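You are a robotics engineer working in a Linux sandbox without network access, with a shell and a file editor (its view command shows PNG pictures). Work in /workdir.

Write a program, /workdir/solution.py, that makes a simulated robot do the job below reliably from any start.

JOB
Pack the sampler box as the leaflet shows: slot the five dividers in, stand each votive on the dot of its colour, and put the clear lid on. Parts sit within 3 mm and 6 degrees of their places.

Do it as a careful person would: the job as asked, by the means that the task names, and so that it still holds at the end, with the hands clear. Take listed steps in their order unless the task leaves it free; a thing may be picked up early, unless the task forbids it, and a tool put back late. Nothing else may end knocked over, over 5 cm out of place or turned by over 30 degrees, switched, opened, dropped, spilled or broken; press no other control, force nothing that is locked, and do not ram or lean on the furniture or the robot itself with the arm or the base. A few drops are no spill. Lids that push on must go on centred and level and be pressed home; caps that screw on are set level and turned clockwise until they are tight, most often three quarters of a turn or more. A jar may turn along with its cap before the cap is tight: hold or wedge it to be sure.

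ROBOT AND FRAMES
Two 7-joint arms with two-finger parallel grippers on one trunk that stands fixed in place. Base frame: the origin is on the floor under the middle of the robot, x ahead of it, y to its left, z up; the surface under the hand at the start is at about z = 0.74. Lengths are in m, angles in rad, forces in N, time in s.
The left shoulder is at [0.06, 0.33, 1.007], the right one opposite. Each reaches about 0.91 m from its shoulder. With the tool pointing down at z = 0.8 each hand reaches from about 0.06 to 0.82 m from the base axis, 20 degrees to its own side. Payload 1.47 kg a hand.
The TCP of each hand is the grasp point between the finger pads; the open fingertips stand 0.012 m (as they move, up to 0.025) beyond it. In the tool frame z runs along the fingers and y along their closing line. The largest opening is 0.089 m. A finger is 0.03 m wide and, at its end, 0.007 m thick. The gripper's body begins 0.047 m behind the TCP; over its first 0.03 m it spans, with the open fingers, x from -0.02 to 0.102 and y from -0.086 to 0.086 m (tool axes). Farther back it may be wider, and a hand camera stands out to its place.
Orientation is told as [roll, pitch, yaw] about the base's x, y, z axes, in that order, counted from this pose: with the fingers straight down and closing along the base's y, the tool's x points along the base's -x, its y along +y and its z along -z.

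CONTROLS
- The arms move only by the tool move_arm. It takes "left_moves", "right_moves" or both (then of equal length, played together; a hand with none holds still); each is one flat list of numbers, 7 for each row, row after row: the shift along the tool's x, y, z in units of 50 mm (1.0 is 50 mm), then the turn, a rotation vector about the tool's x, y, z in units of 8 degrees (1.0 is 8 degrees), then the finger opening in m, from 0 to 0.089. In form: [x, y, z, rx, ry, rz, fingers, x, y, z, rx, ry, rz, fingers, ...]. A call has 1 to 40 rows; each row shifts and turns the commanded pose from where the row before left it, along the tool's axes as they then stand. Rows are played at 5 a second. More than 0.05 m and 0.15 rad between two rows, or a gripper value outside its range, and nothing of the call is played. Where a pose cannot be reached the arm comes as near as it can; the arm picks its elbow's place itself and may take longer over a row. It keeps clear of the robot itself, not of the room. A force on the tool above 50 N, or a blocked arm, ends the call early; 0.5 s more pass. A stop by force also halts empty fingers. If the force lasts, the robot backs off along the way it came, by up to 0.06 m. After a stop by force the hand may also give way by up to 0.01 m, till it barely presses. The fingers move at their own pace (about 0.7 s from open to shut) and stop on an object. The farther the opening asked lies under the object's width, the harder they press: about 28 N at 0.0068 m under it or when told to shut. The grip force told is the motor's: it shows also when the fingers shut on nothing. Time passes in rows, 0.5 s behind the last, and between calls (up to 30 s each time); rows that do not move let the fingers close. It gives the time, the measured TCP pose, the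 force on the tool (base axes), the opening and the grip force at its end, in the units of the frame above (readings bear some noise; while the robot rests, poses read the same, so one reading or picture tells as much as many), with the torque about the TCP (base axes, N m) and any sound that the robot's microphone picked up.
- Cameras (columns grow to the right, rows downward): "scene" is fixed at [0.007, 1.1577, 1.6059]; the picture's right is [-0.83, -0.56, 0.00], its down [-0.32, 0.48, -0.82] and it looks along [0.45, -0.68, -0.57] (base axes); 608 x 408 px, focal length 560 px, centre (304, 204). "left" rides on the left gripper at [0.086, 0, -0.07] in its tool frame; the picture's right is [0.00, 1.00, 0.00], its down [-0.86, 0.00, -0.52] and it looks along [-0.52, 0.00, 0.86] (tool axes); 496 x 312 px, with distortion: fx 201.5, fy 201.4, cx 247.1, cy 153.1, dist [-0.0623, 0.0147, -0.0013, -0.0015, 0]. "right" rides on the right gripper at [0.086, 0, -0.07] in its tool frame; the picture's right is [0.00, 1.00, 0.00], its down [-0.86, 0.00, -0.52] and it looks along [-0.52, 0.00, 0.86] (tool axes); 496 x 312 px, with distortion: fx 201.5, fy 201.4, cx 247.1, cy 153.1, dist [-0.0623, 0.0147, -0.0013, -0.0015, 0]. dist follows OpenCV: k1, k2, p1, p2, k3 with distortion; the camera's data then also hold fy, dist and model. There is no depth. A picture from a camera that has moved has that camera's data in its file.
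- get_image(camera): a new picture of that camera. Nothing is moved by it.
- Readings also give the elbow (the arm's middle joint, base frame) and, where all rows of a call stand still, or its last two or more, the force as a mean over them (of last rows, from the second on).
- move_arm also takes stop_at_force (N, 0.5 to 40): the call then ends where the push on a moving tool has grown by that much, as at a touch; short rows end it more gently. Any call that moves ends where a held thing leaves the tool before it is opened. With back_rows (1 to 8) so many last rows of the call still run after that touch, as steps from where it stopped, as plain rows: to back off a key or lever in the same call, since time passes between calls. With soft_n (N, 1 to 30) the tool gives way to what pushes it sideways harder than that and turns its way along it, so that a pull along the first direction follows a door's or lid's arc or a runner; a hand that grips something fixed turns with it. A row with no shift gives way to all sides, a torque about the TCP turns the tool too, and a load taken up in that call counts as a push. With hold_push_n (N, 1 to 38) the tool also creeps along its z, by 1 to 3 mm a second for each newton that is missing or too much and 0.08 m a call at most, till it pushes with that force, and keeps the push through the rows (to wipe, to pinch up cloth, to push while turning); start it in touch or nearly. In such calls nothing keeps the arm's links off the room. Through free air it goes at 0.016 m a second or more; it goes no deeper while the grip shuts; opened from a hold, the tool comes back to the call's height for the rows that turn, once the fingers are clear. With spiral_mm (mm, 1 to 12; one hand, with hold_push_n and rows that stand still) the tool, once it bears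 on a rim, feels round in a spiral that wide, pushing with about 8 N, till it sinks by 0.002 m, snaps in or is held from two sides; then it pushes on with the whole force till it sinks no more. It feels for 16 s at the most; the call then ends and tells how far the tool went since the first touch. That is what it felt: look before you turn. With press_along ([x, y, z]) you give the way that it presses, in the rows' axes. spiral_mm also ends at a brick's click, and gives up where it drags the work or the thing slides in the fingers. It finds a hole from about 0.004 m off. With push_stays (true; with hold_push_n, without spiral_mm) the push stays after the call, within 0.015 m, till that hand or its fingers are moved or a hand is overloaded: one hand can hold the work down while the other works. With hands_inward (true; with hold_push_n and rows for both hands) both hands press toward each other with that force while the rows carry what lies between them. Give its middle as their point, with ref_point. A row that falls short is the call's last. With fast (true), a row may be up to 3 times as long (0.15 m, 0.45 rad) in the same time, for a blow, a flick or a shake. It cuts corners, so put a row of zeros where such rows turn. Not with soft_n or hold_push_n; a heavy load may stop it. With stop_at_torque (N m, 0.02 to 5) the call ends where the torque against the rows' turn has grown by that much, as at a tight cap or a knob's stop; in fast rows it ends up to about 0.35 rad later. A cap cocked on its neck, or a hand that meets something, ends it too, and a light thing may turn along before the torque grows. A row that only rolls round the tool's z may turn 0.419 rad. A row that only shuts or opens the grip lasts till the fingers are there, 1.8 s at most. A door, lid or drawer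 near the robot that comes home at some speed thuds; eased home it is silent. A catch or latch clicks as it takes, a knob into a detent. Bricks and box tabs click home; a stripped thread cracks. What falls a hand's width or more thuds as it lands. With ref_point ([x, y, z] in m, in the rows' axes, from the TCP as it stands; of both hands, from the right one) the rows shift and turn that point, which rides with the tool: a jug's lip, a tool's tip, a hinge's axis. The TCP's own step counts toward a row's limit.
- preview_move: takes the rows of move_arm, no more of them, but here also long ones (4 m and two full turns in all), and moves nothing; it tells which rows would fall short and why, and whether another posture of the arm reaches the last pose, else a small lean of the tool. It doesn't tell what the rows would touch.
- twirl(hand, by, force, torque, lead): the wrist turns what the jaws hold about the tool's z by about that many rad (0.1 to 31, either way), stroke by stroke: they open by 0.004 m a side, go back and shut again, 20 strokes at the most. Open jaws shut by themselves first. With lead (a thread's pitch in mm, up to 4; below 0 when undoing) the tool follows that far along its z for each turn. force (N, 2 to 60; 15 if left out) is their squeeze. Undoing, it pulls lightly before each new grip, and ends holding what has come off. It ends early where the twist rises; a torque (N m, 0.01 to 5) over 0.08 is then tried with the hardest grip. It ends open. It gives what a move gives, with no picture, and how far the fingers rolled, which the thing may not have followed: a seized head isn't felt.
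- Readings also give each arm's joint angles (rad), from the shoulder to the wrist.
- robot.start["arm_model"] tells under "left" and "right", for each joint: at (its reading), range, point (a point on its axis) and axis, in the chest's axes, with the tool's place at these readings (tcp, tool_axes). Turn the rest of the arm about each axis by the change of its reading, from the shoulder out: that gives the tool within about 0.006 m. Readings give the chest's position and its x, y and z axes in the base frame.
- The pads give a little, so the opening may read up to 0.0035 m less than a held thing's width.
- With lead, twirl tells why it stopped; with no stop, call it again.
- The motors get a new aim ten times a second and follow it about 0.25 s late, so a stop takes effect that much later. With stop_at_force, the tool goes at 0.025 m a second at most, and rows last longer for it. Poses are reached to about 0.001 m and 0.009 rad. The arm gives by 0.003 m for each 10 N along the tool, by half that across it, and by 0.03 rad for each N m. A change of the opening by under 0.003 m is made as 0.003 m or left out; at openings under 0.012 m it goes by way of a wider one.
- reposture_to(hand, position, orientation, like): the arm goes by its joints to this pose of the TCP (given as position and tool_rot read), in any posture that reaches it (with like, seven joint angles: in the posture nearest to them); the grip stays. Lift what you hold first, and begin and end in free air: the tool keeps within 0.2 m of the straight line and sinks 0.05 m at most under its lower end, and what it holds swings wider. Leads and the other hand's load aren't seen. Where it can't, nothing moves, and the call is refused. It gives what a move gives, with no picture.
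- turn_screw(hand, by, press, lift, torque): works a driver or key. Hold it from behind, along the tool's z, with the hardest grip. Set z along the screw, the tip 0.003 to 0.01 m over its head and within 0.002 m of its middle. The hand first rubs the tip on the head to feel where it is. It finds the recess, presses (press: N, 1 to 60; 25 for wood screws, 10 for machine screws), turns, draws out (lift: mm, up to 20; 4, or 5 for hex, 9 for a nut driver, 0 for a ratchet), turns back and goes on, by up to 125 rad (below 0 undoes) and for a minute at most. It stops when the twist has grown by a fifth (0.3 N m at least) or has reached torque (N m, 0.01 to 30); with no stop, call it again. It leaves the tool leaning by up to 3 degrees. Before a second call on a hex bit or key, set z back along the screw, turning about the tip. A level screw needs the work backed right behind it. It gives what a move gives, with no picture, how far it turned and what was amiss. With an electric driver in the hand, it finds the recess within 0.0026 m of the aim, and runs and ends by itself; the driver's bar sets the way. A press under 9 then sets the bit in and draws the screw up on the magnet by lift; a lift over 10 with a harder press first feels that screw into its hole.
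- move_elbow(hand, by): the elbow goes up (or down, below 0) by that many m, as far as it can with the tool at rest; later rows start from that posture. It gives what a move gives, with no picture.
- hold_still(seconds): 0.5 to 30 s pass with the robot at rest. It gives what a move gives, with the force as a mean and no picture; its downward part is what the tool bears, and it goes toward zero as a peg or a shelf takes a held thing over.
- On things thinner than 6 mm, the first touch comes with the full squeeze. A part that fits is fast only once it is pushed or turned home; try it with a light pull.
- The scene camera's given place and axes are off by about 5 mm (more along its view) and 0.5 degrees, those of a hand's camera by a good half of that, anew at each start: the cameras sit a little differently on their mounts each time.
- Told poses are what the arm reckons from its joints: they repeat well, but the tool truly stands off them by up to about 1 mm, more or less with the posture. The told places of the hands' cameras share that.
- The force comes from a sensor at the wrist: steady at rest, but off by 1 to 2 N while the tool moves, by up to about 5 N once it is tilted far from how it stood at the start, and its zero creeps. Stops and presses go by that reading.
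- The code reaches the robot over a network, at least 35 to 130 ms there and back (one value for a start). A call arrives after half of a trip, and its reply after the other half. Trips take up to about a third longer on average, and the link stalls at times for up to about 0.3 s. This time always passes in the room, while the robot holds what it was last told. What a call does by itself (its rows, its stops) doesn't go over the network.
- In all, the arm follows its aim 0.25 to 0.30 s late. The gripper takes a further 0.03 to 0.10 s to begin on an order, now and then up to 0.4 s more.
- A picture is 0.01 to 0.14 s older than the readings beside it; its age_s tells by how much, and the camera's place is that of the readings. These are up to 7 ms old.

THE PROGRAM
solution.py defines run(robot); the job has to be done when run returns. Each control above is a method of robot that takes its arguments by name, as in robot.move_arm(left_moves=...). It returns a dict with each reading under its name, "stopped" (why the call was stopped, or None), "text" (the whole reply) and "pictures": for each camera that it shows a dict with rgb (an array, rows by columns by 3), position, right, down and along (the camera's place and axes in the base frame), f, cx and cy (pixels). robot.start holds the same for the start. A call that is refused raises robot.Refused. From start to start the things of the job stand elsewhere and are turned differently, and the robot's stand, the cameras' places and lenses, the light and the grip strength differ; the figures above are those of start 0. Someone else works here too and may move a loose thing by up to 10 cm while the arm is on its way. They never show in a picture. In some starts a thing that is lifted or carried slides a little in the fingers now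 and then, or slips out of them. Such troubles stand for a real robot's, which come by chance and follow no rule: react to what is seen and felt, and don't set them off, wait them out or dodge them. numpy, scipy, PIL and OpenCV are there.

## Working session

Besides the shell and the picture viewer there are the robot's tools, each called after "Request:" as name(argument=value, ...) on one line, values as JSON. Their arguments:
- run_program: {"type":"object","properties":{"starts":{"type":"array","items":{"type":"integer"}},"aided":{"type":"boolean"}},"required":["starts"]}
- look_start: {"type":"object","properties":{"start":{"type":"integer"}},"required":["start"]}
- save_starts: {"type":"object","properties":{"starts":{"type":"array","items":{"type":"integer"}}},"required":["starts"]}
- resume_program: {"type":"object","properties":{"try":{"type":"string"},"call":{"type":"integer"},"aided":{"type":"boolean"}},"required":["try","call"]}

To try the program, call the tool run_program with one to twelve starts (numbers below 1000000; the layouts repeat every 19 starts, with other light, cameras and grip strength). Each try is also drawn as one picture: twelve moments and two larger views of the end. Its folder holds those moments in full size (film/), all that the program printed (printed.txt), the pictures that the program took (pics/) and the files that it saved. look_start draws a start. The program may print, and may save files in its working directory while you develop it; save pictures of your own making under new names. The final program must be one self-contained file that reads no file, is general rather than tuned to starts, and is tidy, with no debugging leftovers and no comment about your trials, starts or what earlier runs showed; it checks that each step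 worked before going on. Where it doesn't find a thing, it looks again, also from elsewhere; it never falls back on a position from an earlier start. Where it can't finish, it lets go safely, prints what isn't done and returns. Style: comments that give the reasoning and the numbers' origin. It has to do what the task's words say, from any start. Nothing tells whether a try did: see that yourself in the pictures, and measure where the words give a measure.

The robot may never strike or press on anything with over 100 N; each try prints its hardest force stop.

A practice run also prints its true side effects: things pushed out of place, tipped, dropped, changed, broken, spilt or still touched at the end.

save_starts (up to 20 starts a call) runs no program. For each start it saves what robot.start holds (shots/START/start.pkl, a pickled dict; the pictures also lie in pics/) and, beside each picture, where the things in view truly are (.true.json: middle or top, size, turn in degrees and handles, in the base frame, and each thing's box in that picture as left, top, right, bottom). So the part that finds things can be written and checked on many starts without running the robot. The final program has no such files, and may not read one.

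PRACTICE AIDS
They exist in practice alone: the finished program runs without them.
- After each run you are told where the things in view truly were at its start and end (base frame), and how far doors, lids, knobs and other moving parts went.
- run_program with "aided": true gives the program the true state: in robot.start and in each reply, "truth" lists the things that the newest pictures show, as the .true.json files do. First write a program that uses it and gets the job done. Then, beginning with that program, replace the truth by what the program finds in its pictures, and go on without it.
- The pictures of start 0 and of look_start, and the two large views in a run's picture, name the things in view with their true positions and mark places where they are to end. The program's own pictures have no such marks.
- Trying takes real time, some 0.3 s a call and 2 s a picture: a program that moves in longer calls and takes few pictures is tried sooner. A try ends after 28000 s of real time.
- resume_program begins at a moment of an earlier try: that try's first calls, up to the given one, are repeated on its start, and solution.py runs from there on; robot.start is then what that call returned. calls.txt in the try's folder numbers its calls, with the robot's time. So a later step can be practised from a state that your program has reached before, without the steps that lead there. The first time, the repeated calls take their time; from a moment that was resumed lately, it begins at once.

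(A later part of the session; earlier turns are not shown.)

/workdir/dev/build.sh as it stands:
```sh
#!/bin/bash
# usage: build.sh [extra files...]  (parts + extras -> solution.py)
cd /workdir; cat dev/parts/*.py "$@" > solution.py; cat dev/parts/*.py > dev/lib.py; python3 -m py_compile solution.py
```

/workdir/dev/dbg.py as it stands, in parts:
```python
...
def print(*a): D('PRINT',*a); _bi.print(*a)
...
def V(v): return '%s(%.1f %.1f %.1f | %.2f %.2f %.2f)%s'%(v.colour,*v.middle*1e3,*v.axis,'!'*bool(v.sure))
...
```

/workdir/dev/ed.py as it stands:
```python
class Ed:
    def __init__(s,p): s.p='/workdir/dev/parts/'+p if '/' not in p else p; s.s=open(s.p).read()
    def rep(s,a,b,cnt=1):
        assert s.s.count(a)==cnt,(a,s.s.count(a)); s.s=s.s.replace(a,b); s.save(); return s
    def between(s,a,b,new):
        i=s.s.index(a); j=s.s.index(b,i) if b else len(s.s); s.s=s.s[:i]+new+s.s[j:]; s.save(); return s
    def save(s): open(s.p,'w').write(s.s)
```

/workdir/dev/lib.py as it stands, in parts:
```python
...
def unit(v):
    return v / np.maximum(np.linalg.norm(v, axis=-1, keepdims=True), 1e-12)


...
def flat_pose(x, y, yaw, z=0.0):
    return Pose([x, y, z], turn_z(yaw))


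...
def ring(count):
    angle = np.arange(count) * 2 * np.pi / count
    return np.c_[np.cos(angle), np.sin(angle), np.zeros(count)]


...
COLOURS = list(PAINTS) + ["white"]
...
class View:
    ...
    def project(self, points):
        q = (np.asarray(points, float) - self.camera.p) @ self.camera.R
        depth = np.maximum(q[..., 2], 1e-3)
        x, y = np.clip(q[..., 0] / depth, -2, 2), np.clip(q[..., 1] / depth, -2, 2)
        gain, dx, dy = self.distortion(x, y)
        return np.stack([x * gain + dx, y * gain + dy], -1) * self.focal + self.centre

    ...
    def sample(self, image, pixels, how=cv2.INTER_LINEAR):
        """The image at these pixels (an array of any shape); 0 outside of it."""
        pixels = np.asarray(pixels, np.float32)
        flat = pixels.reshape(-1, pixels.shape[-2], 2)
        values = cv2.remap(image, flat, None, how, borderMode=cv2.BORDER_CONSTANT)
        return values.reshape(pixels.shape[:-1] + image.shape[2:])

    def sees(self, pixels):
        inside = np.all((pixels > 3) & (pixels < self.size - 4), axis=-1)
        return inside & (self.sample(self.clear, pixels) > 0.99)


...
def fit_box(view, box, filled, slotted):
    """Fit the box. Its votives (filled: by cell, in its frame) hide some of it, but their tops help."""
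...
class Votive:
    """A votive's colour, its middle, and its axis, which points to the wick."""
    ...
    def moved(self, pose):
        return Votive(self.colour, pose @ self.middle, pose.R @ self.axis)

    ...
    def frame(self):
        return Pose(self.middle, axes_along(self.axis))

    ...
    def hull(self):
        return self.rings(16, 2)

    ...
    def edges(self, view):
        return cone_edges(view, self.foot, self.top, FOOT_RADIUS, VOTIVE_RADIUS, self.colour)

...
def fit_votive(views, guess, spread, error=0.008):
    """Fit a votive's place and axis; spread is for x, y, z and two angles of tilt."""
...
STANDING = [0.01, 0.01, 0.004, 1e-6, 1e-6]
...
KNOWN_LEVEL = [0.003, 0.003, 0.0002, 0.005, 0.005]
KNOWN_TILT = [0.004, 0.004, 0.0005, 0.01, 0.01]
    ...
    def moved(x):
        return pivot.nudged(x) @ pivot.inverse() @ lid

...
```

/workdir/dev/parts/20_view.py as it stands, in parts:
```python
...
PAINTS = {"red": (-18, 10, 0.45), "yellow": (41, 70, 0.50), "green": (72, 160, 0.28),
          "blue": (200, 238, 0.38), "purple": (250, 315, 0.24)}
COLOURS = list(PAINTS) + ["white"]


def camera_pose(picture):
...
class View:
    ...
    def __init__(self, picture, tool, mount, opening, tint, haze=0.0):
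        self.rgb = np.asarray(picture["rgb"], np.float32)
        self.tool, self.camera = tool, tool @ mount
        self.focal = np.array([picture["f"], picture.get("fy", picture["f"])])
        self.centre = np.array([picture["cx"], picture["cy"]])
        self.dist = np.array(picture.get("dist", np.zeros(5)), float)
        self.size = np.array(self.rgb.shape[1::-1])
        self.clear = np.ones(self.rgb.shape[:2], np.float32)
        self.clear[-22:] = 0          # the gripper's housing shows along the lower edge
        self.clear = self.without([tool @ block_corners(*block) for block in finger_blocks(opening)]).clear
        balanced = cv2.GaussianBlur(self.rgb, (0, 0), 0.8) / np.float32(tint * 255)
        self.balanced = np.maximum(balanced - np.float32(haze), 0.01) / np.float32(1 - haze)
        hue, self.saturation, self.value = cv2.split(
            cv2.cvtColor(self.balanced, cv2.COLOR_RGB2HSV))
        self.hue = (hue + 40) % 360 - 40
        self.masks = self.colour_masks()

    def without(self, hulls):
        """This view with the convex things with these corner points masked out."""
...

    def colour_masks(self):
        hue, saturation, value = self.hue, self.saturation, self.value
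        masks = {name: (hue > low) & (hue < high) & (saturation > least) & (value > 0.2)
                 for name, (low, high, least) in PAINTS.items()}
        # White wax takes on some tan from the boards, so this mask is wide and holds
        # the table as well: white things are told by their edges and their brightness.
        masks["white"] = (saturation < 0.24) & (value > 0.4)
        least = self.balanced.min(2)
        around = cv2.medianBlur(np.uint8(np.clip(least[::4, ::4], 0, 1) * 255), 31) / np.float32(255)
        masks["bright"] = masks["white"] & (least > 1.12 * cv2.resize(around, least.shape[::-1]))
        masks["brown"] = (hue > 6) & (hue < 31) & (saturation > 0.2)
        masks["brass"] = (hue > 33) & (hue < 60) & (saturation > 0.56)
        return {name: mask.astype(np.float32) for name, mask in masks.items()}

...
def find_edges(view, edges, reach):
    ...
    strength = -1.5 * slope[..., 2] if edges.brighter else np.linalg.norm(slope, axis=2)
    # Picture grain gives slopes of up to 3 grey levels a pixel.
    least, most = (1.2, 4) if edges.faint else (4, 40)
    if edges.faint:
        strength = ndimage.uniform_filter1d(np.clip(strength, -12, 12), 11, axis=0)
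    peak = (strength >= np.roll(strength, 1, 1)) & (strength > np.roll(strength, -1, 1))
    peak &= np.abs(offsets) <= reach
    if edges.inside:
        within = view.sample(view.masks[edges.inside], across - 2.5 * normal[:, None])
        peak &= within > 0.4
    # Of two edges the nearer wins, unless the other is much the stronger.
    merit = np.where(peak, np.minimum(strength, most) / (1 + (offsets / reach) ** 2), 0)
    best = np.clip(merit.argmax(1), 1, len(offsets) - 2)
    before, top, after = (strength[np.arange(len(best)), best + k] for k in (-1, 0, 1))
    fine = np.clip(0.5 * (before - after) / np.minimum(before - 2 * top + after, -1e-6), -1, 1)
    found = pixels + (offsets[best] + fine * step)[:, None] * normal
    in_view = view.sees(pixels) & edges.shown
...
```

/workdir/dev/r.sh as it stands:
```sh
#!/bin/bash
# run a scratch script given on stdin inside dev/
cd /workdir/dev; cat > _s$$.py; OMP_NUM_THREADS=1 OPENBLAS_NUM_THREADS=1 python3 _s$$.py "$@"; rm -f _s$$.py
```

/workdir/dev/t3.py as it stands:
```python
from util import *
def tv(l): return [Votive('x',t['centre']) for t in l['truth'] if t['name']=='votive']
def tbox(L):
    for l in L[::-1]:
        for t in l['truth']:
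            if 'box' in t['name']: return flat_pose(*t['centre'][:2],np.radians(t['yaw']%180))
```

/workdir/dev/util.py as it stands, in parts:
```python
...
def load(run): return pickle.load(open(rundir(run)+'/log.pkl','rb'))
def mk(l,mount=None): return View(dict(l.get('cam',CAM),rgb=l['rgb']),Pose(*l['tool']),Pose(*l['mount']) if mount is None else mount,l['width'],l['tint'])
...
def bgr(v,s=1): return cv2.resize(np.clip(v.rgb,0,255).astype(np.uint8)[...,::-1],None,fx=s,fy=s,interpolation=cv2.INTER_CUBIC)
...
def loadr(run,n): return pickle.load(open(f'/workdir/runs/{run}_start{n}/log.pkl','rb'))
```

```bash
cd /workdir/dev; grep -v '^votive' ../runs/020_start16/dbg.txt | cut -c1-220 | head -24; echo; grep -v '  mv' ../runs/020_start1/dbg.txt | sed -n '/toppled/,$p' | sed 's/doubt \[[^]]*\]//' | cut -c1-140 | grep -v '^votive [^r]' | head -60
```

```text
  mv l n=18 t=10.8 p=[628.0, 260.3, 1017.3] miss=[0.5, 0.1, 0.5] [0.2, -0.1, -0.0] F=[-0.1, 0.0, 0.0] w=0.0889/0 el=[0.22, 0.36, 1.26] q=[-0.4, 0.4, 0.7, 1.5, -0.3, 1.4, 1.7]  
  [pic 0 left view_of/<genexpr>/wide_views t=11 cpu=1]
  mv l n=16 t=15.0 p=[628.8, -100.4, 901.5] miss=[0.2, 0.0, 0.5] [0.0, 0.2, 0.1] F=[0.0, 0.2, 0.3] w=0.0889/0 el=[0.3, 0.21, 1.13] q=[0.4, 1.0, 0.6, 0.9, -0.5, 1.3, 2.2]  
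  [pic 1 left view_of/calibrate/_work t=15 cpu=1]
  mv l n=16 t=18.9 p=[631.2, -95.2, 920.4] miss=[0.3, -0.2, 0.4] [-0.0, 0.2, -0.2] F=[0.3, 0.2, 0.4] w=0.0889/0 el=[0.3, 0.22, 1.13] q=[0.3, 1.0, 0.8, 0.9, -0.7, 1.4, 0.9]  
  [pic 2 left view_of/calibrate/_work t=19 cpu=1]
  mv l n=17 t=23.1 p=[633.7, -89.0, 875.0] miss=[0.3, 0.1, 0.0] [-0.1, 0.3, 0.0] F=[-0.2, -0.1, 0.4] w=0.0889/0 el=[0.32, 0.21, 1.1] q=[0.3, 1.1, 0.9, 0.8, -0.8, 1.4, -0.4]  
  [pic 3 left view_of/calibrate/_work t=23 cpu=1]
  mv l n=15 t=26.8 p=[632.9, -95.3, 902.7] miss=[0.4, -0.8, -0.6] [-0.0, -0.2, -0.1] F=[0.0, 0.2, 0.2] w=0.0889/0 el=[0.32, 0.22, 1.11] q=[0.2, 1.1, 1.0, 0.9, -0.9, 1.4, -1.6]  
  [pic 4 left view_of/calibrate/_work t=27 cpu=1]
mount left [ 1.8 -0.5 -5.9  0.8 -0.8 -2.4] (640.6 -114.3 0.0 | 0.00 0.00 174.14) sup 0.46 n 718 doubt [0.03, 0.05, 0.75, 0.23, 0.1, 0.06, 0.32, 0.73, 0.83]
Traceback (most recent call last):
  File "solution.py", line 2032, in run
    try: _run(_Spy(robot))
         ~~~~^^^^^^^^^^^^^
  File "solution.py", line 1919, in run
    failed = job.work()
  File "solution.py", line 1935, in _work
    self.calibrate(self.left); self.survey(); self.calibrate(self.right)
    ~~~~~~~~~~~~~~^^^^^^^^^^^
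  File "solution.py", line 1234, in calibrate
    raise Trouble("the pictures of the box don't agree")
<run_path>.Trouble: the pictures of the box don't agree


PRINT toppled ['red(782.4 293.7 758.5 | 0.99 0.09 0.04)!']
  [pic 28 left view_of/bare_spots/plan_aside t=171 cpu=14]
plan left red(782.4 293.7 758.5 | 0.99 0.09 0.04)! hold red(18.0 0.0 20.6 | 1.00 0.00 -0.00) gap 6.1
  [pic 29 left take_votive/attempt/stand t=180 cpu=18]
votive red(782.3 293.9 757.8 | 0.99 0.09 0.04)! sup 0.91 n 40  hinted old
near red(782.3 293.9 757.8 | 0.99 0.09 0.04) rise -8.8
  [pic 30 left see_held_votive/set_votive_aside/attempt t=188 cpu=18]
held red(17.5 0.3 20.5 | 1.00 0.00 0.00) sup 0.87 n 26 
aside red(370.0 180.0 758.2 | -0.87 -0.50 0.00)
  [pic 31 left see_held_votive/set_votive_aside/attempt t=197 cpu=19]
held red(17.5 0.3 20.5 | 1.00 0.00 0.00) sup 0.80 n 24 
lowered True (0.3 -0.3 -0.2 | 0.29 -0.00 0.04) [-0.3, 0.2, -0.3]
  [pic 32 left view_of/<genexpr>/inspect t=209 cpu=20]
votive red(369.6 180.4 757.6 | -0.86 -0.50 0.00)! sup 0.91 n 40  hinted old
  [pic 33 left view_of/<genexpr>/inspect t=218 cpu=20]
votive red(370.1 180.8 757.5 | -0.86 -0.50 0.02)! sup 0.89 n 39  hinted old
  [pic 34 left view_of/<genexpr>/inspect t=224 cpu=20]
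votive red(370.0 179.3 757.6 | -0.86 -0.50 0.02) sup 0.64 n 28  hinted old
inspected red(370.5 179.9 759.1 | -0.86 -0.51 0.03) sup 0.69 n 91 
  [pic 35 left view_of/bare_spots/plan_aside t=238 cpu=24]
votive red(370.7 180.4 758.9 | -0.86 -0.51 0.03) sup 0.82 n 36  hinted old
plan right red(370.5 179.9 759.1 | -0.86 -0.51 0.03)! hold red(0.9 0.0 21.3 | 0.77 0.00 -0.64) gap 6.9
  [pic 36 right take_votive/attempt/stand t=255 cpu=28]
votive red(369.7 179.3 757.6 | -0.87 -0.50 0.03)! sup 1.00 n 44   old
near red(369.7 179.3 757.6 | -0.87 -0.50 0.03) rise -8.8
  [pic 37 right see_held_votive/set_votive_aside/attempt t=264 cpu=28]
held red(0.2 0.2 20.7 | 0.76 -0.00 -0.65) sup 0.94 n 15 
aside red(400.0 330.0 765.0 | 0.00 0.00 1.00)
  [pic 38 right see_held_votive/set_votive_aside/attempt t=271 cpu=28]
held red(0.1 0.1 21.3 | 0.77 -0.00 -0.64) sup 1.00 n 16 
lowered True (0.8 0.2 0.2 | -0.11 0.37 -0.02) [0.2, -0.4, 0.8]
  [pic 39 left view_of/<genexpr>/inspect t=290 cpu=28]
votive red(400.5 330.9 762.5 | 0.00 0.00 1.00)! sup 0.89 n 39  hinted old
PRINT STOOD after 2
  [pic 40 right view_of/bare_spots/_work t=300 cpu=28]
plan right red(400.5 330.9 762.5 | 0.00 0.00 1.00)! hold red(-8.8 0.0 26.4 | 0.87 0.00 -0.50) gap 5.9
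  [pic 41 right take_votive/attempt/_work t=308 cpu=32]
votive red(401.2 329.1 766.7 | 0.00 -0.00 1.00)! sup 1.00 n 28  hinted old
near red(401.2 329.1 766.7 | 0.00 -0.00 1.00) rise -1.7
PRINT LAY red(430.0 240.0 758.2 | -1.00 0.00 0.00)
lowered True (-0.1 0.6 -1.2 | 0.01 0.03 -0.04) [-0.2, -0.3, 0.3]
  [pic 42 right view_of/<genexpr>/inspect t=335 cpu=32]
votive red(430.2 242.3 758.4 | -1.00 -0.01 -0.01)! sup 0.77 n 34  hinted old
  [pic 43 right view_of/<genexpr>/inspect t=339 cpu=32]
votive red(429.6 242.1 757.8 | -1.00 -0.00 -0.01) sup 0.70 n 31  hinted old
  [pic 44 right view_of/<genexpr>/inspect t=345 cpu=33]
votive red(429.4 242.6 758.4 | -1.00 -0.00 -0.00) sup 0.70 n 31  hinted old
inspected red(429.6 242.3 757.4 | -1.00 0.00 0.00) sup 0.68 n 90 
  [pic 45 left view_of/bare_spots/plan_aside t=359 cpu=36]
votive red(430.7 245.0 757.3 | -1.00 0.00 0.00) sup 0.86 n 38  hinted old
plan left red(429.6 242.3 757.4 | -1.00 0.00 0.00)! hold red(-11.9 0.0 22.8 | 0.98 0.00 -0.17) gap 5.8
  [pic 46 left take_votive/attempt/stand t=372 cpu=43]
votive red(431.4 244.0 757.0 | -1.00 -0.00 0.00)! sup 0.93 n 41  hinted old
near red(431.4 244.0 757.0 | -1.00 -0.00 0.00) rise -8.9
  [pic 47 left see_held_votive/set_votive_aside/attempt t=381 cpu=43]
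held red(-11.3 -0.1 22.3 | 0.99 0.00 -0.17) sup 0.67 n 18 
aside red(370.0 150.0 758.2 | -1.00 0.00 0.00)
  [pic 48 left see_held_votive/set_votive_aside/attempt t=386 cpu=46]
held red(-11.4 -0.2 22.4 | 0.99 0.00 -0.17) sup 0.89 n 24 
lowered True (0.2 -0.4 0.8 | 0.22 0.05 -0.12) [-0.6, 0.6, 1.7]
```

```bash
cd /workdir/dev; grep -v '  mv' ../runs/020_start2/dbg.txt | sed -n '/toppled/,$p' | sed 's/doubt \[[^]]*\]//' | cut -c1-140 | grep -v '^votive [^y]' | head -70; grep -v '  mv' ../runs/020_start5/dbg.txt | sed 's/doubt \[[^]]*\]//' | cut -c1-140 | grep  '^votive purple\|insp\|PRINT' | head -30
```

```text
PRINT toppled ['yellow(819.2 199.2 769.3 | 0.72 -0.03 0.69)!']
  [pic 25 left view_of/bare_spots/plan_aside t=156 cpu=14]
plan left yellow(819.2 199.2 769.3 | 0.72 -0.03 0.69)! hold yellow(-10.5 0.0 24.7 | 0.94 0.00 -0.34) gap 8.8
  [pic 26 left take_votive/attempt/stand t=165 cpu=18]
votive yellow(819.1 199.0 769.2 | 0.72 -0.03 0.69)! sup 0.93 n 41  hinted old
near yellow(819.1 199.0 769.2 | 0.72 -0.03 0.69) rise -3.8
  [pic 27 left see_held_votive/set_votive_aside/attempt t=174 cpu=18]
held yellow(-11.9 -0.0 24.2 | 0.94 0.00 -0.34) sup 0.70 n 19 
aside yellow(400.0 150.0 758.2 | -1.00 0.00 0.00)
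  [pic 28 left see_held_votive/set_votive_aside/attempt t=184 cpu=22]
held yellow(-12.3 -0.1 24.5 | 0.94 0.00 -0.34) sup 0.74 n 20 
lowered True (-0.7 0.1 -1.0 | -0.14 0.02 0.08) [-0.2, -0.9, 1.9]
  [pic 29 left view_of/<genexpr>/inspect t=198 cpu=22]
votive yellow(399.8 152.2 758.4 | -1.00 0.00 -0.00) sup 0.70 n 31  hinted old
  [pic 30 left view_of/<genexpr>/inspect t=208 cpu=22]
votive yellow(400.1 152.4 758.5 | -1.00 0.00 0.00)! sup 0.86 n 36  hinted old
  [pic 31 left view_of/<genexpr>/inspect t=214 cpu=22]
votive yellow(400.5 152.0 759.1 | -1.00 -0.00 -0.01)! sup 0.89 n 39  hinted old
inspected yellow(400.5 152.1 759.4 | -1.00 0.00 -0.02) sup 0.83 n 108 
  [pic 32 left view_of/bare_spots/plan_aside t=219 cpu=24]
votive yellow(400.8 151.7 759.4 | -1.00 0.01 -0.02) sup 0.95 n 42  hinted old
plan right yellow(400.5 152.1 759.4 | -1.00 0.00 -0.02)! hold yellow(-0.1 0.0 21.4 | 0.87 0.00 -0.50) gap 9.9
  [pic 33 right take_votive/attempt/stand t=237 cpu=28]
votive yellow(400.0 151.4 757.3 | -1.00 -0.01 -0.00)! sup 0.98 n 43  hinted old
near yellow(400.0 151.4 757.3 | -1.00 -0.01 -0.00) rise -9.3
  [pic 34 right see_held_votive/set_votive_aside/attempt t=246 cpu=29]
held yellow(-3.7 -0.1 22.9 | 0.87 0.00 -0.50) sup 0.75 n 12 
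aside yellow(400.0 270.0 765.0 | 0.00 0.00 1.00)
  [pic 35 right see_held_votive/set_votive_aside/attempt t=252 cpu=29]
held yellow(1.9 1.4 25.1 | 0.87 -0.00 -0.50) sup 0.21 n 6 
slid yellow(1.9 -0.0 24.4 | 0.80 0.05 -0.60) sup 0.00 n 0 
lowered True (1.3 -0.3 -0.4 | 0.10 -0.17 -0.13) [-0.1, 0.7, -1.3]
  [pic 36 right view_of/<genexpr>/inspect t=279 cpu=29]
votive yellow(398.4 264.0 765.4 | 0.00 0.00 1.00)! sup 0.98 n 43  hinted old
PRINT STOOD after 2
  [pic 37 right view_of/bare_spots/_work t=282 cpu=29]
votive yellow(397.3 263.9 764.5 | 0.00 0.00 1.00) sup 0.80 n 35  hinted old
plan right yellow(398.4 264.0 765.4 | 0.00 0.00 1.00)! hold yellow(-8.8 0.0 26.4 | 0.87 0.00 -0.50) gap 12.0
  [pic 38 right take_votive/attempt/_work t=290 cpu=32]
votive yellow(399.3 263.4 767.0 | 0.00 0.00 1.00)! sup 0.96 n 27  hinted old
near yellow(399.3 263.4 767.0 | 0.00 0.00 1.00) rise -2.0
PRINT LAY yellow(430.0 180.0 758.2 | -1.00 0.00 0.00)
lowered True (-0.9 0.3 -1.1 | -0.16 -0.27 0.07) [1.2, 0.4, 2.7]
  [pic 39 right view_of/<genexpr>/inspect t=318 cpu=33]
votive yellow(428.9 184.2 758.8 | -1.00 -0.02 -0.01)! sup 0.91 n 40  hinted old
  [pic 40 right view_of/<genexpr>/inspect t=322 cpu=33]
votive yellow(428.9 184.4 758.9 | -1.00 -0.01 -0.01)! sup 0.73 n 32  hinted old
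  [pic 41 right view_of/<genexpr>/inspect t=328 cpu=33]
votive yellow(428.9 184.0 758.8 | -1.00 -0.02 -0.01)! sup 0.77 n 34  hinted old
inspected yellow(429.0 184.2 759.1 | -1.00 -0.02 -0.02) sup 0.79 n 104 
  [pic 42 left view_of/bare_spots/plan_aside t=343 cpu=38]
plan left yellow(429.0 184.2 759.1 | -1.00 -0.02 -0.02)! hold yellow(18.6 0.0 17.4 | 0.98 0.00 -0.17) gap 10.5
  [pic 43 left take_votive/attempt/stand t=354 cpu=43]
votive yellow(429.1 184.3 758.5 | -1.00 -0.01 -0.02)! sup 0.91 n 40  hinted old
near yellow(429.1 184.3 758.5 | -1.00 -0.01 -0.02) rise -10.9
  [pic 44 left see_held_votive/set_votive_aside/attempt t=363 cpu=43]
held yellow(18.2 0.5 17.9 | 0.98 0.00 -0.18) sup 0.73 n 22 
aside yellow(370.0 60.0 758.2 | 0.87 0.50 0.00)
  [pic 45 left see_held_votive/set_votive_aside/attempt t=372 cpu=44]
held yellow(18.2 0.5 17.8 | 0.98 0.00 -0.18) sup 0.73 n 22 
lowered True (-0.1 -0.6 -0.2 | 0.04 0.16 -0.05) [0.5, 0.9, 1.5]
  [pic 46 left view_of/<genexpr>/inspect t=390 cpu=44]
votive yellow(374.2 53.3 758.4 | 0.87 0.49 -0.00)! sup 0.93 n 39  hinted old
  [pic 47 left view_of/<genexpr>/inspect t=401 cpu=44]
votive yellow(374.4 53.6 757.7 | 0.87 0.48 -0.00)! sup 0.75 n 33  hinted old
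  [pic 48 left view_of/<genexpr>/inspect t=406 cpu=44]
votive yellow(374.3 53.0 758.1 | 0.88 0.48 0.01)! sup 0.98 n 43  hinted old
inspected yellow(374.3 53.1 758.6 | 0.88 0.48 0.02) sup 0.89 n 118 
  [pic 49 left view_of/bare_spots/plan_aside t=422 cpu=50]
votive yellow(374.0 52.8 758.4 | 0.88 0.48 0.03) sup 0.82 n 36  hinted old
votive purple(559.0 285.2 770.7 | -0.00 0.00 1.00) sup 0.89 n 39  hinted 
votive purple(816.7 275.6 769.0 | 0.00 -0.00 1.00) sup 0.48 n 21  hinted 
votive purple(557.5 285.2 770.3 | 0.00 0.00 1.00) sup 0.89 n 33  hinted old
votive purple(557.5 285.6 767.0 | 0.00 0.00 1.00) sup 0.73 n 32  hinted old
votive purple(810.5 274.0 775.7 | 0.00 -0.00 1.00) sup 0.63 n 22  hinted old
  [pic 13 left view_of/<genexpr>/inspect t=90 cpu=6]
votive purple(558.2 284.7 771.1 | 0.00 0.00 1.00) sup 0.61 n 27  hinted old
  [pic 14 left view_of/<genexpr>/inspect t=93 cpu=6]
votive purple(560.0 286.1 773.9 | -0.00 0.00 1.00)! sup 0.75 n 33  hinted old
  [pic 15 left view_of/<genexpr>/inspect t=96 cpu=7]
  [pic 16 left view_of/<genexpr>/inspect t=100 cpu=7]
  [pic 17 left view_of/<genexpr>/inspect t=105 cpu=7]
  [pic 18 left view_of/<genexpr>/inspect t=110 cpu=7]
votive purple(814.2 273.6 764.5 | 0.00 -0.00 1.00) sup 0.36 n 16  hinted old
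  [pic 19 left view_of/<genexpr>/inspect t=115 cpu=8]
votive purple(807.9 270.9 784.8 | 0.00 -0.00 1.00) sup 0.41 n 18  hinted old
  [pic 20 left view_of/<genexpr>/inspect t=122 cpu=8]
votive purple(808.1 277.9 789.4 | 0.00 -0.00 1.00) sup 0.23 n 10  hinted old
inspected purple(811.0 274.1 763.1 | 0.80 0.07 0.59) sup 0.45 n 59 
  [pic 21 left view_of/<genexpr>/inspect t=127 cpu=9]
  [pic 22 left view_of/<genexpr>/inspect t=130 cpu=9]
PRINT toppled []
PRINT could not lay
PRINT The box is packed and closed.
```

```bash
cd /workdir/dev; grep -v '  mv' ../runs/020_start1/dbg.txt | sed -n '/pic 48/,$p' | sed 's/doubt \[[^]]*\]//' | cut -c1-140 | grep -v '^votive [^r]' | head -14;  grep -v '  mv' ../runs/020_start2/dbg.txt | sed -n '/pic 49/,$p' | sed 's/doubt \[[^]]*\]//' | cut -c1-140 | grep -v '^votive [^y]' | head -24; cat tile.py; ./r.sh <<'E'
from t3 import *
ims=[]
L=loadr('020',16); ims+=[bgr(mk(L[i])) for i in (0,1,3)]
L=loadr('020',2); ims+=[bgr(mk(L[i])) for i in (34,35)]
L=loadr('020',1); ims+=[bgr(mk(L[i])) for i in (49,50,51)]
L=loadr('020',5); ims+=[bgr(mk(L[i])) for i in (18,)]
cv2.imwrite('/workdir/v/a.png',np.vstack([np.hstack(ims[i:i+3]) for i in (0,3,6)]))
E
```

```text
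  [pic 48 left see_held_votive/set_votive_aside/attempt t=386 cpu=46]
held red(-11.4 -0.2 22.4 | 0.99 0.00 -0.17) sup 0.89 n 24 
lowered True (0.2 -0.4 0.8 | 0.22 0.05 -0.12) [-0.6, 0.6, 1.7]
  [pic 49 left view_of/<genexpr>/inspect t=399 cpu=46]
votive red(368.7 152.3 757.8 | -1.00 -0.00 -0.00) sup 0.66 n 29  hinted old
  [pic 50 left view_of/<genexpr>/inspect t=402 cpu=46]
votive red(369.2 153.0 757.6 | -1.00 0.00 -0.00)! sup 0.79 n 33  hinted old
  [pic 51 left view_of/<genexpr>/inspect t=408 cpu=46]
votive red(368.3 151.1 757.4 | -1.00 0.00 -0.00) sup 0.68 n 30  hinted old
inspected red(368.9 151.7 759.1 | 1.00 -0.03 -0.05) sup 0.69 n 90 
  [pic 52 left view_of/bare_spots/plan_aside t=422 cpu=50]
votive red(369.9 151.7 759.0 | 1.00 -0.03 -0.04) sup 0.80 n 35  hinted old
plan left red(368.9 151.7 759.1 | 1.00 -0.03 -0.05)! hold red(18.6 0.0 14.1 | 0.94 0.00 -0.34) gap 12.0
  [pic 53 left take_votive/attempt/stand t=433 cpu=58]
  [pic 49 left view_of/bare_spots/plan_aside t=422 cpu=50]
votive yellow(374.0 52.8 758.4 | 0.88 0.48 0.03) sup 0.82 n 36  hinted old
plan right yellow(374.3 53.1 758.6 | 0.88 0.48 0.02)! hold yellow(0.9 0.0 21.3 | 0.77 0.00 -0.64) gap 7.6
  [pic 50 right take_votive/attempt/stand t=438 cpu=55]
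votive yellow(373.1 53.2 758.3 | 0.88 0.48 0.02)! sup 0.95 n 42   old
near yellow(373.1 53.2 758.3 | 0.88 0.48 0.02) rise -9.7
  [pic 51 right see_held_votive/set_votive_aside/attempt t=446 cpu=56]
held yellow(2.4 -0.4 19.7 | 0.76 0.00 -0.64) sup 0.88 n 14 
aside yellow(400.0 180.0 765.0 | 0.00 0.00 1.00)
  [pic 52 right see_held_votive/set_votive_aside/attempt t=452 cpu=56]
held yellow(1.3 -0.1 21.2 | 0.77 -0.00 -0.64) sup 0.62 n 10 
slid yellow(-10.1 4.6 14.2 | 0.86 0.19 -0.47) sup 0.00 n 0 
lowered True (0.8 0.1 0.8 | -0.17 -0.07 -0.11) [0.1, 0.5, -0.4]
  [pic 53 right view_of/<genexpr>/inspect t=478 cpu=56]
votive yellow(399.6 180.3 765.4 | 0.00 0.00 1.00)! sup 0.93 n 41  hinted old
PRINT STOOD after 2
  [pic 54 right view_of/bare_spots/_work t=480 cpu=56]
votive yellow(399.0 179.5 764.2 | -0.00 0.00 1.00) sup 1.00 n 44  hinted old
plan right yellow(399.6 180.3 765.4 | 0.00 0.00 1.00)! hold yellow(-8.8 0.0 26.4 | 0.87 0.00 -0.50) gap 4.3
  [pic 55 right take_votive/attempt/_work t=489 cpu=59]
votive yellow(399.9 186.0 764.5 | -0.00 0.00 1.00) sup 0.32 n 14  hinted old
PRINT trouble the votive is no longer where it was
PRINT could not lay
PRINT The box is packed and closed.
import sys,cv2,numpy as np
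def tile(ims,cols,scale,out,labels=None):
    ims=[cv2.resize(i,None,fx=scale,fy=scale,interpolation=cv2.INTER_CUBIC) for i in ims]
    h=max(i.shape[0] for i in ims); w=max(i.shape[1] for i in ims)
    ims=[cv2.copyMakeBorder(i,0,h-i.shape[0],0,w-i.shape[1],cv2.BORDER_CONSTANT) for i in ims]
    if labels:
        for i,l in zip(ims,labels): cv2.putText(i,str(l),(4,16),0,0.55,(0,0,255),2)
    while len(ims)%cols: ims.append(np.zeros_like(ims[0]))
    cv2.imwrite(out,np.vstack([np.hstack(ims[i:i+cols]) for i in range(0,len(ims),cols)]))
if __name__=='__main__':
    out,cols,scale=sys.argv[1],int(sys.argv[2]),float(sys.argv[3])
    tile([cv2.imread(f) for f in sys.argv[4:]],cols,scale,out,[f.split('/')[-1][:-4] for f in sys.argv[4:]])
```

View /workdir/v/a.png

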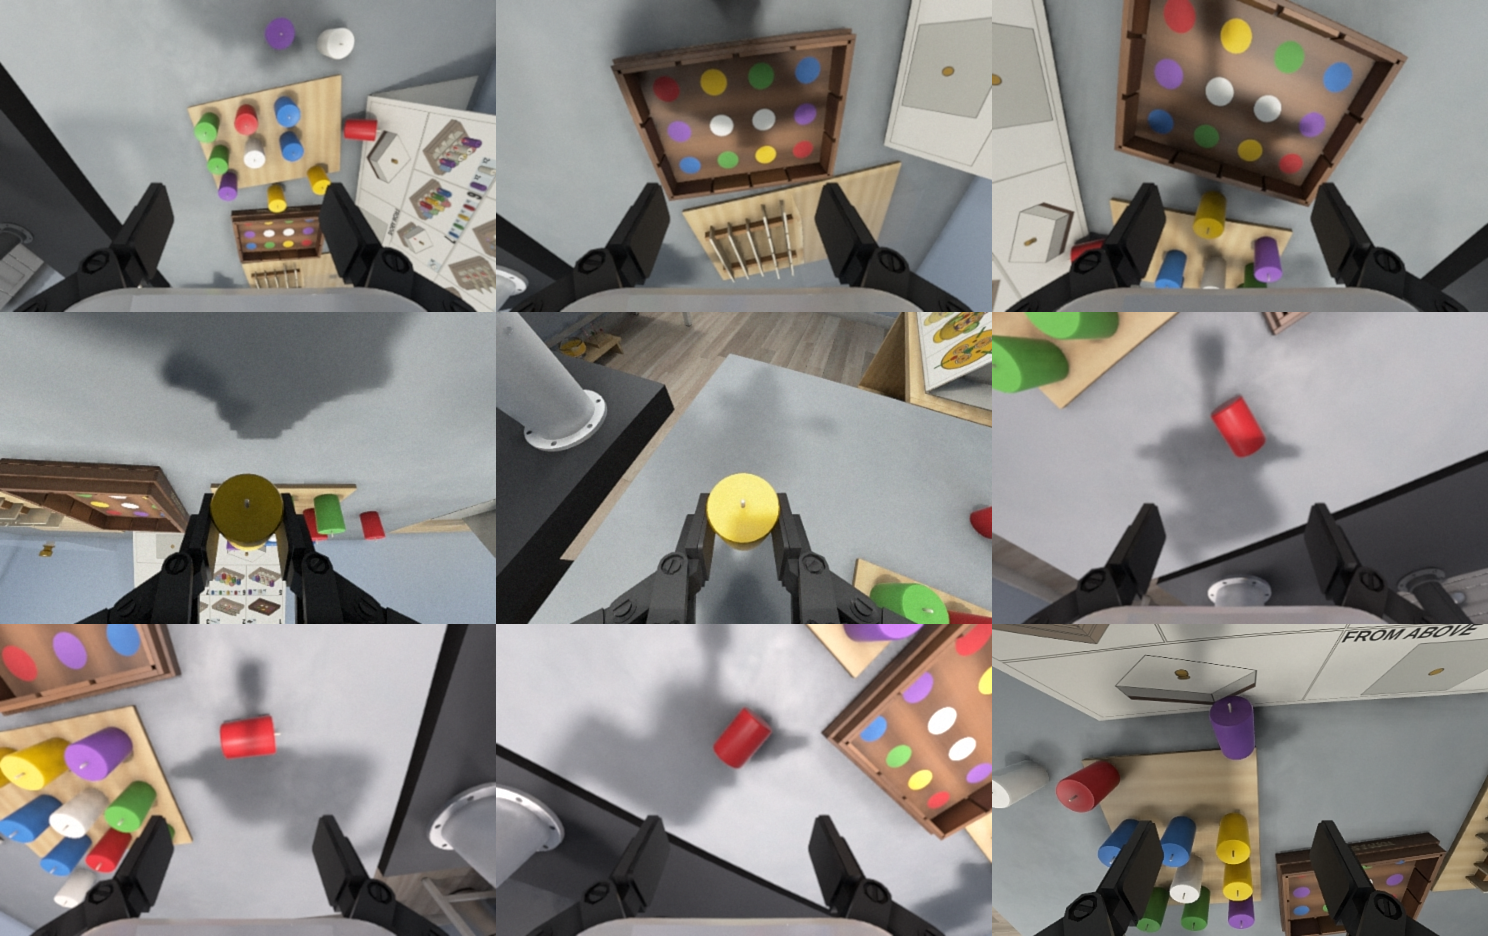

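```bash
cd /workdir/dev; ./r.sh <<'E'
from t3 import *
import re
# inside colours of held votives over all logs
rows=[]
for d in sorted(glob.glob('/workdir/runs/019_start*')+glob.glob('/workdir/runs/020_start*')):
    L=pickle.load(open(d+'/log.pkl','rb')); i=None
    for l in open(d+'/dbg.txt'):
        m=re.match(r'  \[pic (\d+)',l)
        if m: i=int(m[1])
        m=re.match(r'held (\w+)\((.*?) \| (.*?)\) sup (\S+)',l)
        if m:
            v=mk(L[i]); vo=Votive(m[1],np.array(m[2].split(),float)/1e3,unit(np.array(m[3].split(),float))).moved(v.tool)
            pts=vo.top+0.014*ring(24)@vo.frame.R.T
            px=v.project(pts); ok=v.sees(px)
            if ok.sum()<4: continue
            h,s,val=(np.median(v.sample(a,px)[ok]) for a in (v.hue,v.saturation,v.value))
            rows.append((m[1],float(m[4]),h,s,val,d.split('/')[-1],i))
for c in COLOURS:
    r=np.array([x[1:5] for x in rows if x[0]==c]); print(c,len(r),'sup',np.percentile(r[:,0],[0,5,50]),'hue',np.percentile(r[:,1],[0,5,95,100]).round(),'sat',np.percentile(r[:,2],[0,5,50,100]).round(2),'val',np.percentile(r[:,3],[0,5,50,100]).round(2))
for x in sorted(rows,key=lambda x:x[1])[:14]: print(x[0],np.round(x[1:5],2),x[5:])
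E
```

```text
red 63 sup [0.39 0.52 0.79] hue [-3. -3.  1.  2.] sat [0.37 0.43 0.65 0.8 ] val [0.18 0.21 0.35 1.  ]
yellow 63 sup [0.21  0.525 0.9  ] hue [42. 43. 48. 50.] sat [0.48 0.56 0.78 0.96] val [0.26 0.28 0.44 1.03]
green 48 sup [0.66   0.7205 0.865 ] hue [104. 106. 115. 117.] sat [0.28 0.32 0.45 0.55] val [0.19 0.2  0.27 0.43]
blue 49 sup [0.59  0.652 0.9  ] hue [215. 215. 218. 219.] sat [0.49 0.51 0.65 0.74] val [0.23 0.25 0.31 0.41]
purple 82 sup [0.38  0.563 0.88 ] hue [263. 266. 281. 281.] sat [0.36 0.37 0.47 0.57] val [0.2  0.23 0.3  0.82]
white 56 sup [0.55 0.59 0.79] hue [ 20.  36. 214. 215.] sat [0.01 0.01 0.03 0.07] val [0.3  0.34 0.41 0.95]
yellow [ 0.21 47.67  0.48  0.92] ('020_start2', 35)
yellow [ 0.29 49.94  0.52  1.03] ('019_start2', 107)
purple [  0.38 269.88   0.52   0.2 ] ('020_start7', 45)
red [0.39 1.58 0.44 0.4 ] ('019_start0', 61)
red [0.46 0.62 0.43 0.37] ('019_start0', 60)
purple [  0.46 280.94   0.39   0.79] ('020_start7', 46)
red [ 0.48 -2.06  0.75  0.89] ('019_start1', 109)
yellow [ 0.48 47.17  0.88  0.27] ('019_start1', 126)
purple [  0.5  281.05   0.47   0.44] ('019_start7', 83)
red [ 0.52 -1.    0.43  0.41] ('019_start1', 71)
red [ 0.52 -2.    0.75  0.87] ('019_start1', 108)
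yellow [ 0.52 47.25  0.88  0.27] ('019_start1', 125)
white [ 0.55 38.4   0.06  0.57] ('019_start5', 81)
purple [  0.55 281.02   0.47   0.39] ('020_start7', 28)
```

```bash
cd /workdir/dev; cat > wk.py <<'E'
from t3 import *
import re
def cases():
    for d in sorted(glob.glob('/workdir/runs/01[789]_start*')+glob.glob('/workdir/runs/02*_start*')):
        txt=open(d+'/dbg.txt').read()
        if 'inspected' not in txt: continue
        L=pickle.load(open(d+'/log.pkl','rb')); pics=[]
        for l in txt.split('\n'):
            m=re.match(r'  \[pic (\d+) \w+ (\S+)',l)
            if m: pics.append((int(m[1]),m[2]))
            m=re.match(r'inspected (\w+)\((.*?) \| (.*?)\)!? sup (\S+)',l)
            if m:
                idx=[i for i,t in pics[-3:] if 'inspect' in t]
                yield d.split('/')[-1],idx,[mk(L[i]) for i in idx],Votive(m[1],np.array(m[2].split(),float)/1e3,unit(np.array(m[3].split(),float))),float(m[4])
E
./r.sh <<'E'
from wk import *
def wick(view,vo):
    to_eye=unit(view.camera.p-vo.top)
    if to_eye@vo.axis<-0.15: return np.nan
    side=unit(np.cross(to_eye,vo.axis))
    pts=vo.top+np.linspace(0.002,0.006,5)[:,None,None]*vo.axis+np.arange(-10,11)[:,None]*0.0005*side
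    px=view.project(pts)
    if not view.sees(px).all(): return np.nan
    p=view.sample(view.rgb,px,cv2.INTER_CUBIC).mean(0)
    a,b=p[6:-6]-p[:-12],p[6:-6]-p[12:]
    return np.sqrt(np.maximum((a*b).sum(1),0)).max()
ims=[]
for name,idx,views,vo,sup in cases():
    if sup<0.4: continue
    f=Votive(vo.colour,vo.middle,-vo.axis)
    print(name,idx[0],V(vo),sup,np.round([wick(v,vo) for v in views]),np.round([wick(v,f) for v in views]))
E
```

```text
017_start0 36 blue(643.2 351.6 773.3 | 0.00 0.00 1.00) 0.64 [73. 81. 81.] [nan nan nan]
017_start4 36 blue(694.5 303.1 772.9 | -0.00 0.00 1.00) 0.58 [ 69.  57. 119.] [nan nan nan]
017_start5 85 purple(818.8 274.7 768.4 | 0.80 0.06 0.59) 0.85 [125. 173. 173.] [nan nan nan]
017_start5 92 purple(371.3 118.2 758.7 | 1.00 -0.00 0.03) 0.87 [168.  nan 172.] [nan  3. nan]
017_start6 38 blue(692.9 304.3 773.0 | -0.00 0.00 1.00) 0.62 [ 78. 114.  80.] [nan nan nan]
019_start0 38 blue(643.3 351.8 773.5 | -0.00 0.00 1.00) 0.62 [ 64.  81. 116.] [nan nan nan]
019_start1 90 red(782.4 293.8 757.6 | 0.99 0.09 0.05) 0.83 [100.  37.  81.] [nan nan nan]
019_start1 95 red(782.6 293.8 758.8 | 0.99 0.09 0.05) 0.75 [ 76. 100.  91.] [nan nan nan]
019_start1 102 red(371.4 180.6 758.7 | 1.00 -0.02 0.06) 0.77 [158.  40. 113.] [nan nan nan]
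019_start1 111 red(369.9 182.8 758.0 | 1.00 -0.02 0.04) 0.78 [175.  88. 181.] [nan nan nan]
019_start10 44 blue(644.2 152.9 773.3 | -0.00 0.00 1.00) 0.63 [72. 89. 58.] [nan nan nan]
019_start13 45 blue(642.9 303.4 772.5 | -0.00 0.00 1.00) 0.64 [ 93. 118. 149.] [nan nan nan]
019_start2 93 yellow(819.2 199.2 769.4 | 0.72 -0.02 0.70) 0.94 [110. 200. 174.] [nan nan nan]
019_start2 100 yellow(400.2 149.0 758.5 | 1.00 0.01 0.04) 0.88 [203. 130. 130.] [nan  3. nan]
019_start3 42 blue(641.8 153.1 773.3 | 0.00 0.00 1.00) 0.69 [49. 90. 99.] [nan nan nan]
019_start5 87 purple(818.5 275.0 768.4 | 0.80 0.07 0.60) 0.88 [141. 199. 191.] [nan nan nan]
019_start5 94 purple(371.3 119.4 758.5 | 1.00 0.00 0.02) 0.87 [186.  nan 163.] [nan  2. nan]
019_start5 103 purple(371.5 119.5 758.5 | 1.00 -0.01 0.02) 0.89 [157.  nan 185.] [nan  0. nan]
019_start5 110 purple(372.2 298.8 758.3 | 1.00 0.00 0.01) 0.87 [185. 130. 133.] [nan nan nan]
019_start5 117 purple(372.0 117.9 759.3 | 1.00 -0.00 0.01) 0.89 [188.  nan 159.] [nan  2. nan]
019_start5 124 purple(370.9 299.9 758.4 | 1.00 0.00 0.00) 0.88 [206. 132. 141.] [nan nan nan]
019_start5 131 purple(372.6 119.1 758.9 | 1.00 0.00 0.02) 0.89 [156.  nan 175.] [nan  3. nan]
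019_start5 138 purple(371.4 299.8 758.1 | 1.00 0.00 0.01) 0.88 [196. 138. 111.] [nan nan nan]
019_start5 145 purple(373.3 120.2 759.5 | 1.00 -0.01 0.02) 0.84 [141.  nan 174.] [nan  4. nan]
019_start5 152 purple(371.2 299.2 758.4 | 1.00 0.00 0.01) 0.88 [212. 115. 153.] [nan nan nan]
019_start7 78 purple(817.8 230.0 769.6 | 0.74 -0.00 0.67) 0.89 [ 65. 128. 126.] [nan nan nan]
019_start7 85 purple(370.1 147.8 758.4 | 1.00 -0.01 0.03) 0.84 [ 45.  nan 145.] [nan  0. nan]
019_start7 94 purple(370.2 149.1 757.9 | 1.00 -0.01 0.03) 0.88 [159.  82. 134.] [nan nan nan]
019_start9 36 blue(642.9 202.4 773.1 | -0.00 0.00 1.00) 0.63 [ 43. 100.  73.] [nan nan nan]
020_start1 16 purple(511.1 137.7 774.0 | -0.00 -0.00 1.00) 0.69 [ 40.  19. 102.] [nan nan nan]
020_start1 19 red(782.4 293.7 758.5 | 1.00 0.09 0.04) 0.79 [102. 114.  73.] [nan nan nan]
020_start1 32 red(370.5 179.9 759.1 | -0.86 -0.51 0.03) 0.69 [ nan 113.  nan] [ 7. nan  0.]
020_start1 42 red(429.6 242.3 757.4 | -1.00 0.00 0.00) 0.68 [ nan  nan 117.] [ 6.  4. nan]
020_start1 49 red(368.9 151.7 759.1 | 1.00 -0.03 -0.05) 0.69 [ 4. nan  0.] [nan 84. nan]
020_start1 56 red(367.7 269.2 758.1 | 0.03 -1.00 -0.03) 0.73 [ 7.  0. nan] [ nan  nan 109.]
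020_start1 63 red(370.6 150.0 762.4 | -0.00 0.00 1.00) 0.49 [3. 0. 3.] [nan nan nan]
020_start2 18 yellow(819.2 199.2 769.3 | 0.72 -0.03 0.69) 0.94 [190. 161. 114.] [nan nan nan]
020_start2 29 yellow(400.5 152.1 759.4 | -1.00 0.00 -0.02) 0.83 [ nan 130.  nan] [6. 0. 0.]
020_start2 39 yellow(429.0 184.2 759.1 | -1.00 -0.02 -0.02) 0.79 [nan nan 84.] [ 3.  5. nan]
020_start2 46 yellow(374.3 53.1 758.6 | 0.88 0.48 0.02) 0.89 [114.  nan 218.] [nan  7. nan]
020_start5 18 purple(811.0 274.1 763.1 | 0.80 0.07 0.59) 0.45 [4. 1. 1.] [nan nan nan]
020_start7 19 blue(693.5 301.3 773.2 | -0.00 0.00 1.00) 0.59 [47. 66. 87.] [nan nan nan]
020_start7 22 purple(817.9 230.4 769.3 | 0.74 0.01 0.67) 0.89 [ 95. 132. 121.] [nan nan nan]
020_start7 30 purple(370.2 149.9 758.0 | 1.00 0.01 0.03) 0.82 [ 74.  nan 162.] [nan  0. nan]
020_start7 40 purple(426.4 173.6 758.7 | -1.00 -0.02 -0.03) 0.75 [ nan  nan 100.] [ 2.  7. nan]
```

```bash
cd /workdir/dev; python3 - <<'E'
from ed import Ed
e=Ed('20_view.py')
e.rep('''        self.masks = self.colour_masks()
''','''        # Where a thing's colour is known, deep shade and glare may take much of it away.
        self.masks, self.lax_masks = self.colour_masks(1.0), self.colour_masks(LAX)
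''')
e.rep('''    def colour_masks(self):
        hue, saturation, value = self.hue, self.saturation, self.value
        masks = {name: (hue > low) & (hue < high) & (saturation > least) & (value > 0.2)
''','''    def colour_masks(self, strictness):
        hue, saturation, value = self.hue, self.saturation, self.value / strictness ** 2
        masks = {name: (hue > low) & (hue < high) & (saturation > least * strictness) & (value > 0.2)
''')
e.rep('view.sample(view.masks[edges.inside]','view.sample(view.lax_masks[edges.inside]')
e.rep('COLOURS = list(PAINTS) + ["white"]\n','COLOURS = list(PAINTS) + ["white"]\nLAX = 0.7\n')
E
./build.sh dev/dbg.py; grep -n 'inside\|"brass"\|"bright"' parts/45_lid.py; cat > reg.py <<'E'
from t3 import *
import re
def vo_(m,i=1): return Votive(m[i],np.array(m[i+1].split(),float)/1e3,unit(np.array(m[i+2].split(),float)))
def events(d):
    L=pickle.load(open(d+'/log.pkl','rb')); i=None; filled={}; slotted=set(); held=None; tag=''
    for l in open(d+'/dbg.txt'):
        m=re.match(r'  \[pic (\d+) \w+ (\S+)',l)
        if m: i=int(m[1]); tag=m[2]; held=None
        m=re.match(r'held (\w+)\((.*?) \| (.*?)\) sup (\S+)',l)
        if m: held=vo_(m); yield 'held',L[i],i,held,float(m[4])
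        if l.startswith('seat'): slotted=set(range(min(len(slotted)+1,5)))
        m=re.match(r'check (\d+) (\w+)\((.*?) \| (.*?)\)!? sup (\S+)',l)
        if m: filled[int(m[1])]=vo_(m,2)
        m=re.match(r'box \((.*?) \| (.*?)\) sup (\S+)',l)
        if m and 'votive' in tag:
            p=np.array(m[1].split(),float)/1e3
            yield 'box',L[i],i,(flat_pose(p[0],p[1],np.radians(float(m[2].split()[2]))),dict(filled),set(range(5)),held),float(m[3])
        m=re.match(r'votive (\w+)\((.*?) \| (.*?)\)!? sup (\S+)',l)
        if m: yield 'votive',L[i],i,vo_(m),float(m[4])
E
cat > _r1.py <<'E'
from reg import *
from multiprocessing import Pool
def one(d):
    out=[]
    for kind,l,i,x,sup in events(d):
        if kind=='votive' and i%3: continue
        res=[]
        for lax in (1.0,0.7,0.55):
            lib.LAX=lax; v=mk(l)
            if kind=='held':
                f,fit=fit_votive([v],x.moved(v.tool),KNOWN_LEVEL,0.005); res+=[fit.support,np.linalg.norm(f.middle-x.moved(v.tool).middle)]
            elif kind=='box':
                box,filled,sl,held=x
                f,fit=fit_box(v.without([held.moved(v.tool).hull()] if held else []),box,filled,sl); res+=[fit.support,np.linalg.norm(f.p-box.p)]
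            else:
                f,fit=fit_votive([v],x,STANDING if x.upright else KNOWN_TILT)
                t=[w for w in tv(l)]; e=min([np.linalg.norm((w.middle-f.middle)[:2]) for w in t]+[1])
                res+=[fit.support,e]
        out.append((kind,x.colour if kind!='box' else '',d.split('/')[-1],i,sup,*res))
    return out
if __name__=='__main__':
    with Pool(8) as p: R=sum(p.map(one,sorted(glob.glob('/workdir/runs/019_start*'))),[])
    pickle.dump(R,open('/tmp/R.pkl','wb'))
    for kind in ('held','box'):
        a=np.array([r[4:] for r in R if r[0]==kind]); print(kind,len(a))
        for k in (1,3,5): print('  sup',np.percentile(a[:,k],[0,1,5,25,50]).round(2),'shift',np.percentile(a[:,k+1]*1e3,[50,95,99,100]).round(2))
    a=np.array([r[4:] for r in R if r[0]=='votive']); print(len(a))
    for k in (1,3,5):
        t=a[:,k+1]<0.004
        print('  true',t.sum(),np.percentile(a[t,k],[1,5,25,50]).round(2),'err',np.percentile(a[t,k+1]*1e3,[50,90]).round(2))
    for r in R:
        if r[0]=='votive' and r[4]<0.5 and max(r[7],r[9])>0.62 : print(r[:4],np.round(r[4:],3))
E
nproc; time OMP_NUM_THREADS=1 OPENBLAS_NUM_THREADS=1 python3 _r1.py | head -40
```

```text
91:    brass = view.sample(view.masks["brass"] * view.clear, view.project(chart.points(z)))
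2
held 337
  sup [0.29 0.49 0.59 0.79 0.86] shift [0.1  0.33 0.42 4.22]
  sup [0.31 0.49 0.69 0.86 0.93] shift [0.12 0.34 0.55 4.59]
  sup [0.39 0.49 0.7  0.87 0.94] shift [0.12 0.34 0.51 0.77]
box 430
  sup [0.48 0.7  0.76 0.83 0.87] shift [0.04 0.07 0.09 0.14]
  sup [0.72 0.76 0.81 0.87 0.9 ] shift [0.04 0.08 0.13 2.25]
  sup [0.73 0.78 0.81 0.87 0.9 ] shift [0.04 0.08 0.13 2.25]
477
  true 333 [0.27 0.56 0.7  0.8 ] err [1.49 2.91]
  true 337 [0.43 0.63 0.75 0.86] err [1.49 2.89]
  true 339 [0.51 0.61 0.75 0.88] err [1.48 2.9 ]
('votive', 'yellow', '019_start0', 39) [0.14  0.143 0.002 0.714 0.001 0.964 0.002]
('votive', 'blue', '019_start1', 6) [0.48  0.477 0.002 0.955 0.002 1.    0.002]
('votive', 'purple', '019_start10', 6) [0.34  0.864 0.004 0.886 0.004 0.886 0.004]
('votive', 'blue', '019_start10', 45) [0.45  0.614 0.001 0.705 0.002 0.727 0.001]
('votive', 'yellow', '019_start12', 6) [0.43  0.682 0.003 0.682 0.003 0.682 0.003]
('votive', 'yellow', '019_start12', 42) [0.43  0.409 0.066 0.795 0.066 0.795 0.066]
('votive', 'purple', '019_start12', 48) [0.    0.792 0.001 0.708 0.001 0.708 0.001]
('votive', 'yellow', '019_start12', 48) [0.34  0.529 0.066 0.722 0.066 0.722 0.066]
('votive', 'yellow', '019_start12', 90) [0.49  0.488 0.002 0.634 0.001 0.78  0.001]
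('votive', 'blue', '019_start13', 6) [0.48  0.477 0.001 0.795 0.001 0.864 0.001]
('votive', 'yellow', '019_start13', 45) [0.32  0.477 0.015 0.455 0.013 0.659 0.   ]
('votive', 'yellow', '019_start13', 54) [0.24  0.409 0.066 0.682 0.067 0.682 0.067]
('votive', 'purple', '019_start13', 57) [0.35  0.348 0.002 0.917 0.001 0.917 0.001]
('votive', 'yellow', '019_start13', 57) [0.04  0.238 0.056 0.762 0.062 0.762 0.062]
('votive', 'yellow', '019_start13', 63) [0.11  0.111 0.001 0.889 0.001 0.889 0.001]
('votive', 'yellow', '019_start2', 48) [0.48  0.477 0.066 0.659 0.066 0.659 0.066]
('votive', 'purple', '019_start2', 48) [0.42  0.65  0.001 0.65  0.001 0.65  0.001]
('votive', 'yellow', '019_start2', 60) [0.42  0.421 0.066 1.    0.067 1.    0.067]
('votive', 'yellow', '019_start6', 6) [0.43  0.477 0.003 0.727 0.001 0.727 0.001]
('votive', 'yellow', '019_start6', 6) [0.3   0.318 0.057 0.705 0.064 0.705 0.064]
real	2m57.823s
user	5m47.357s
sys	0m3.547s
```

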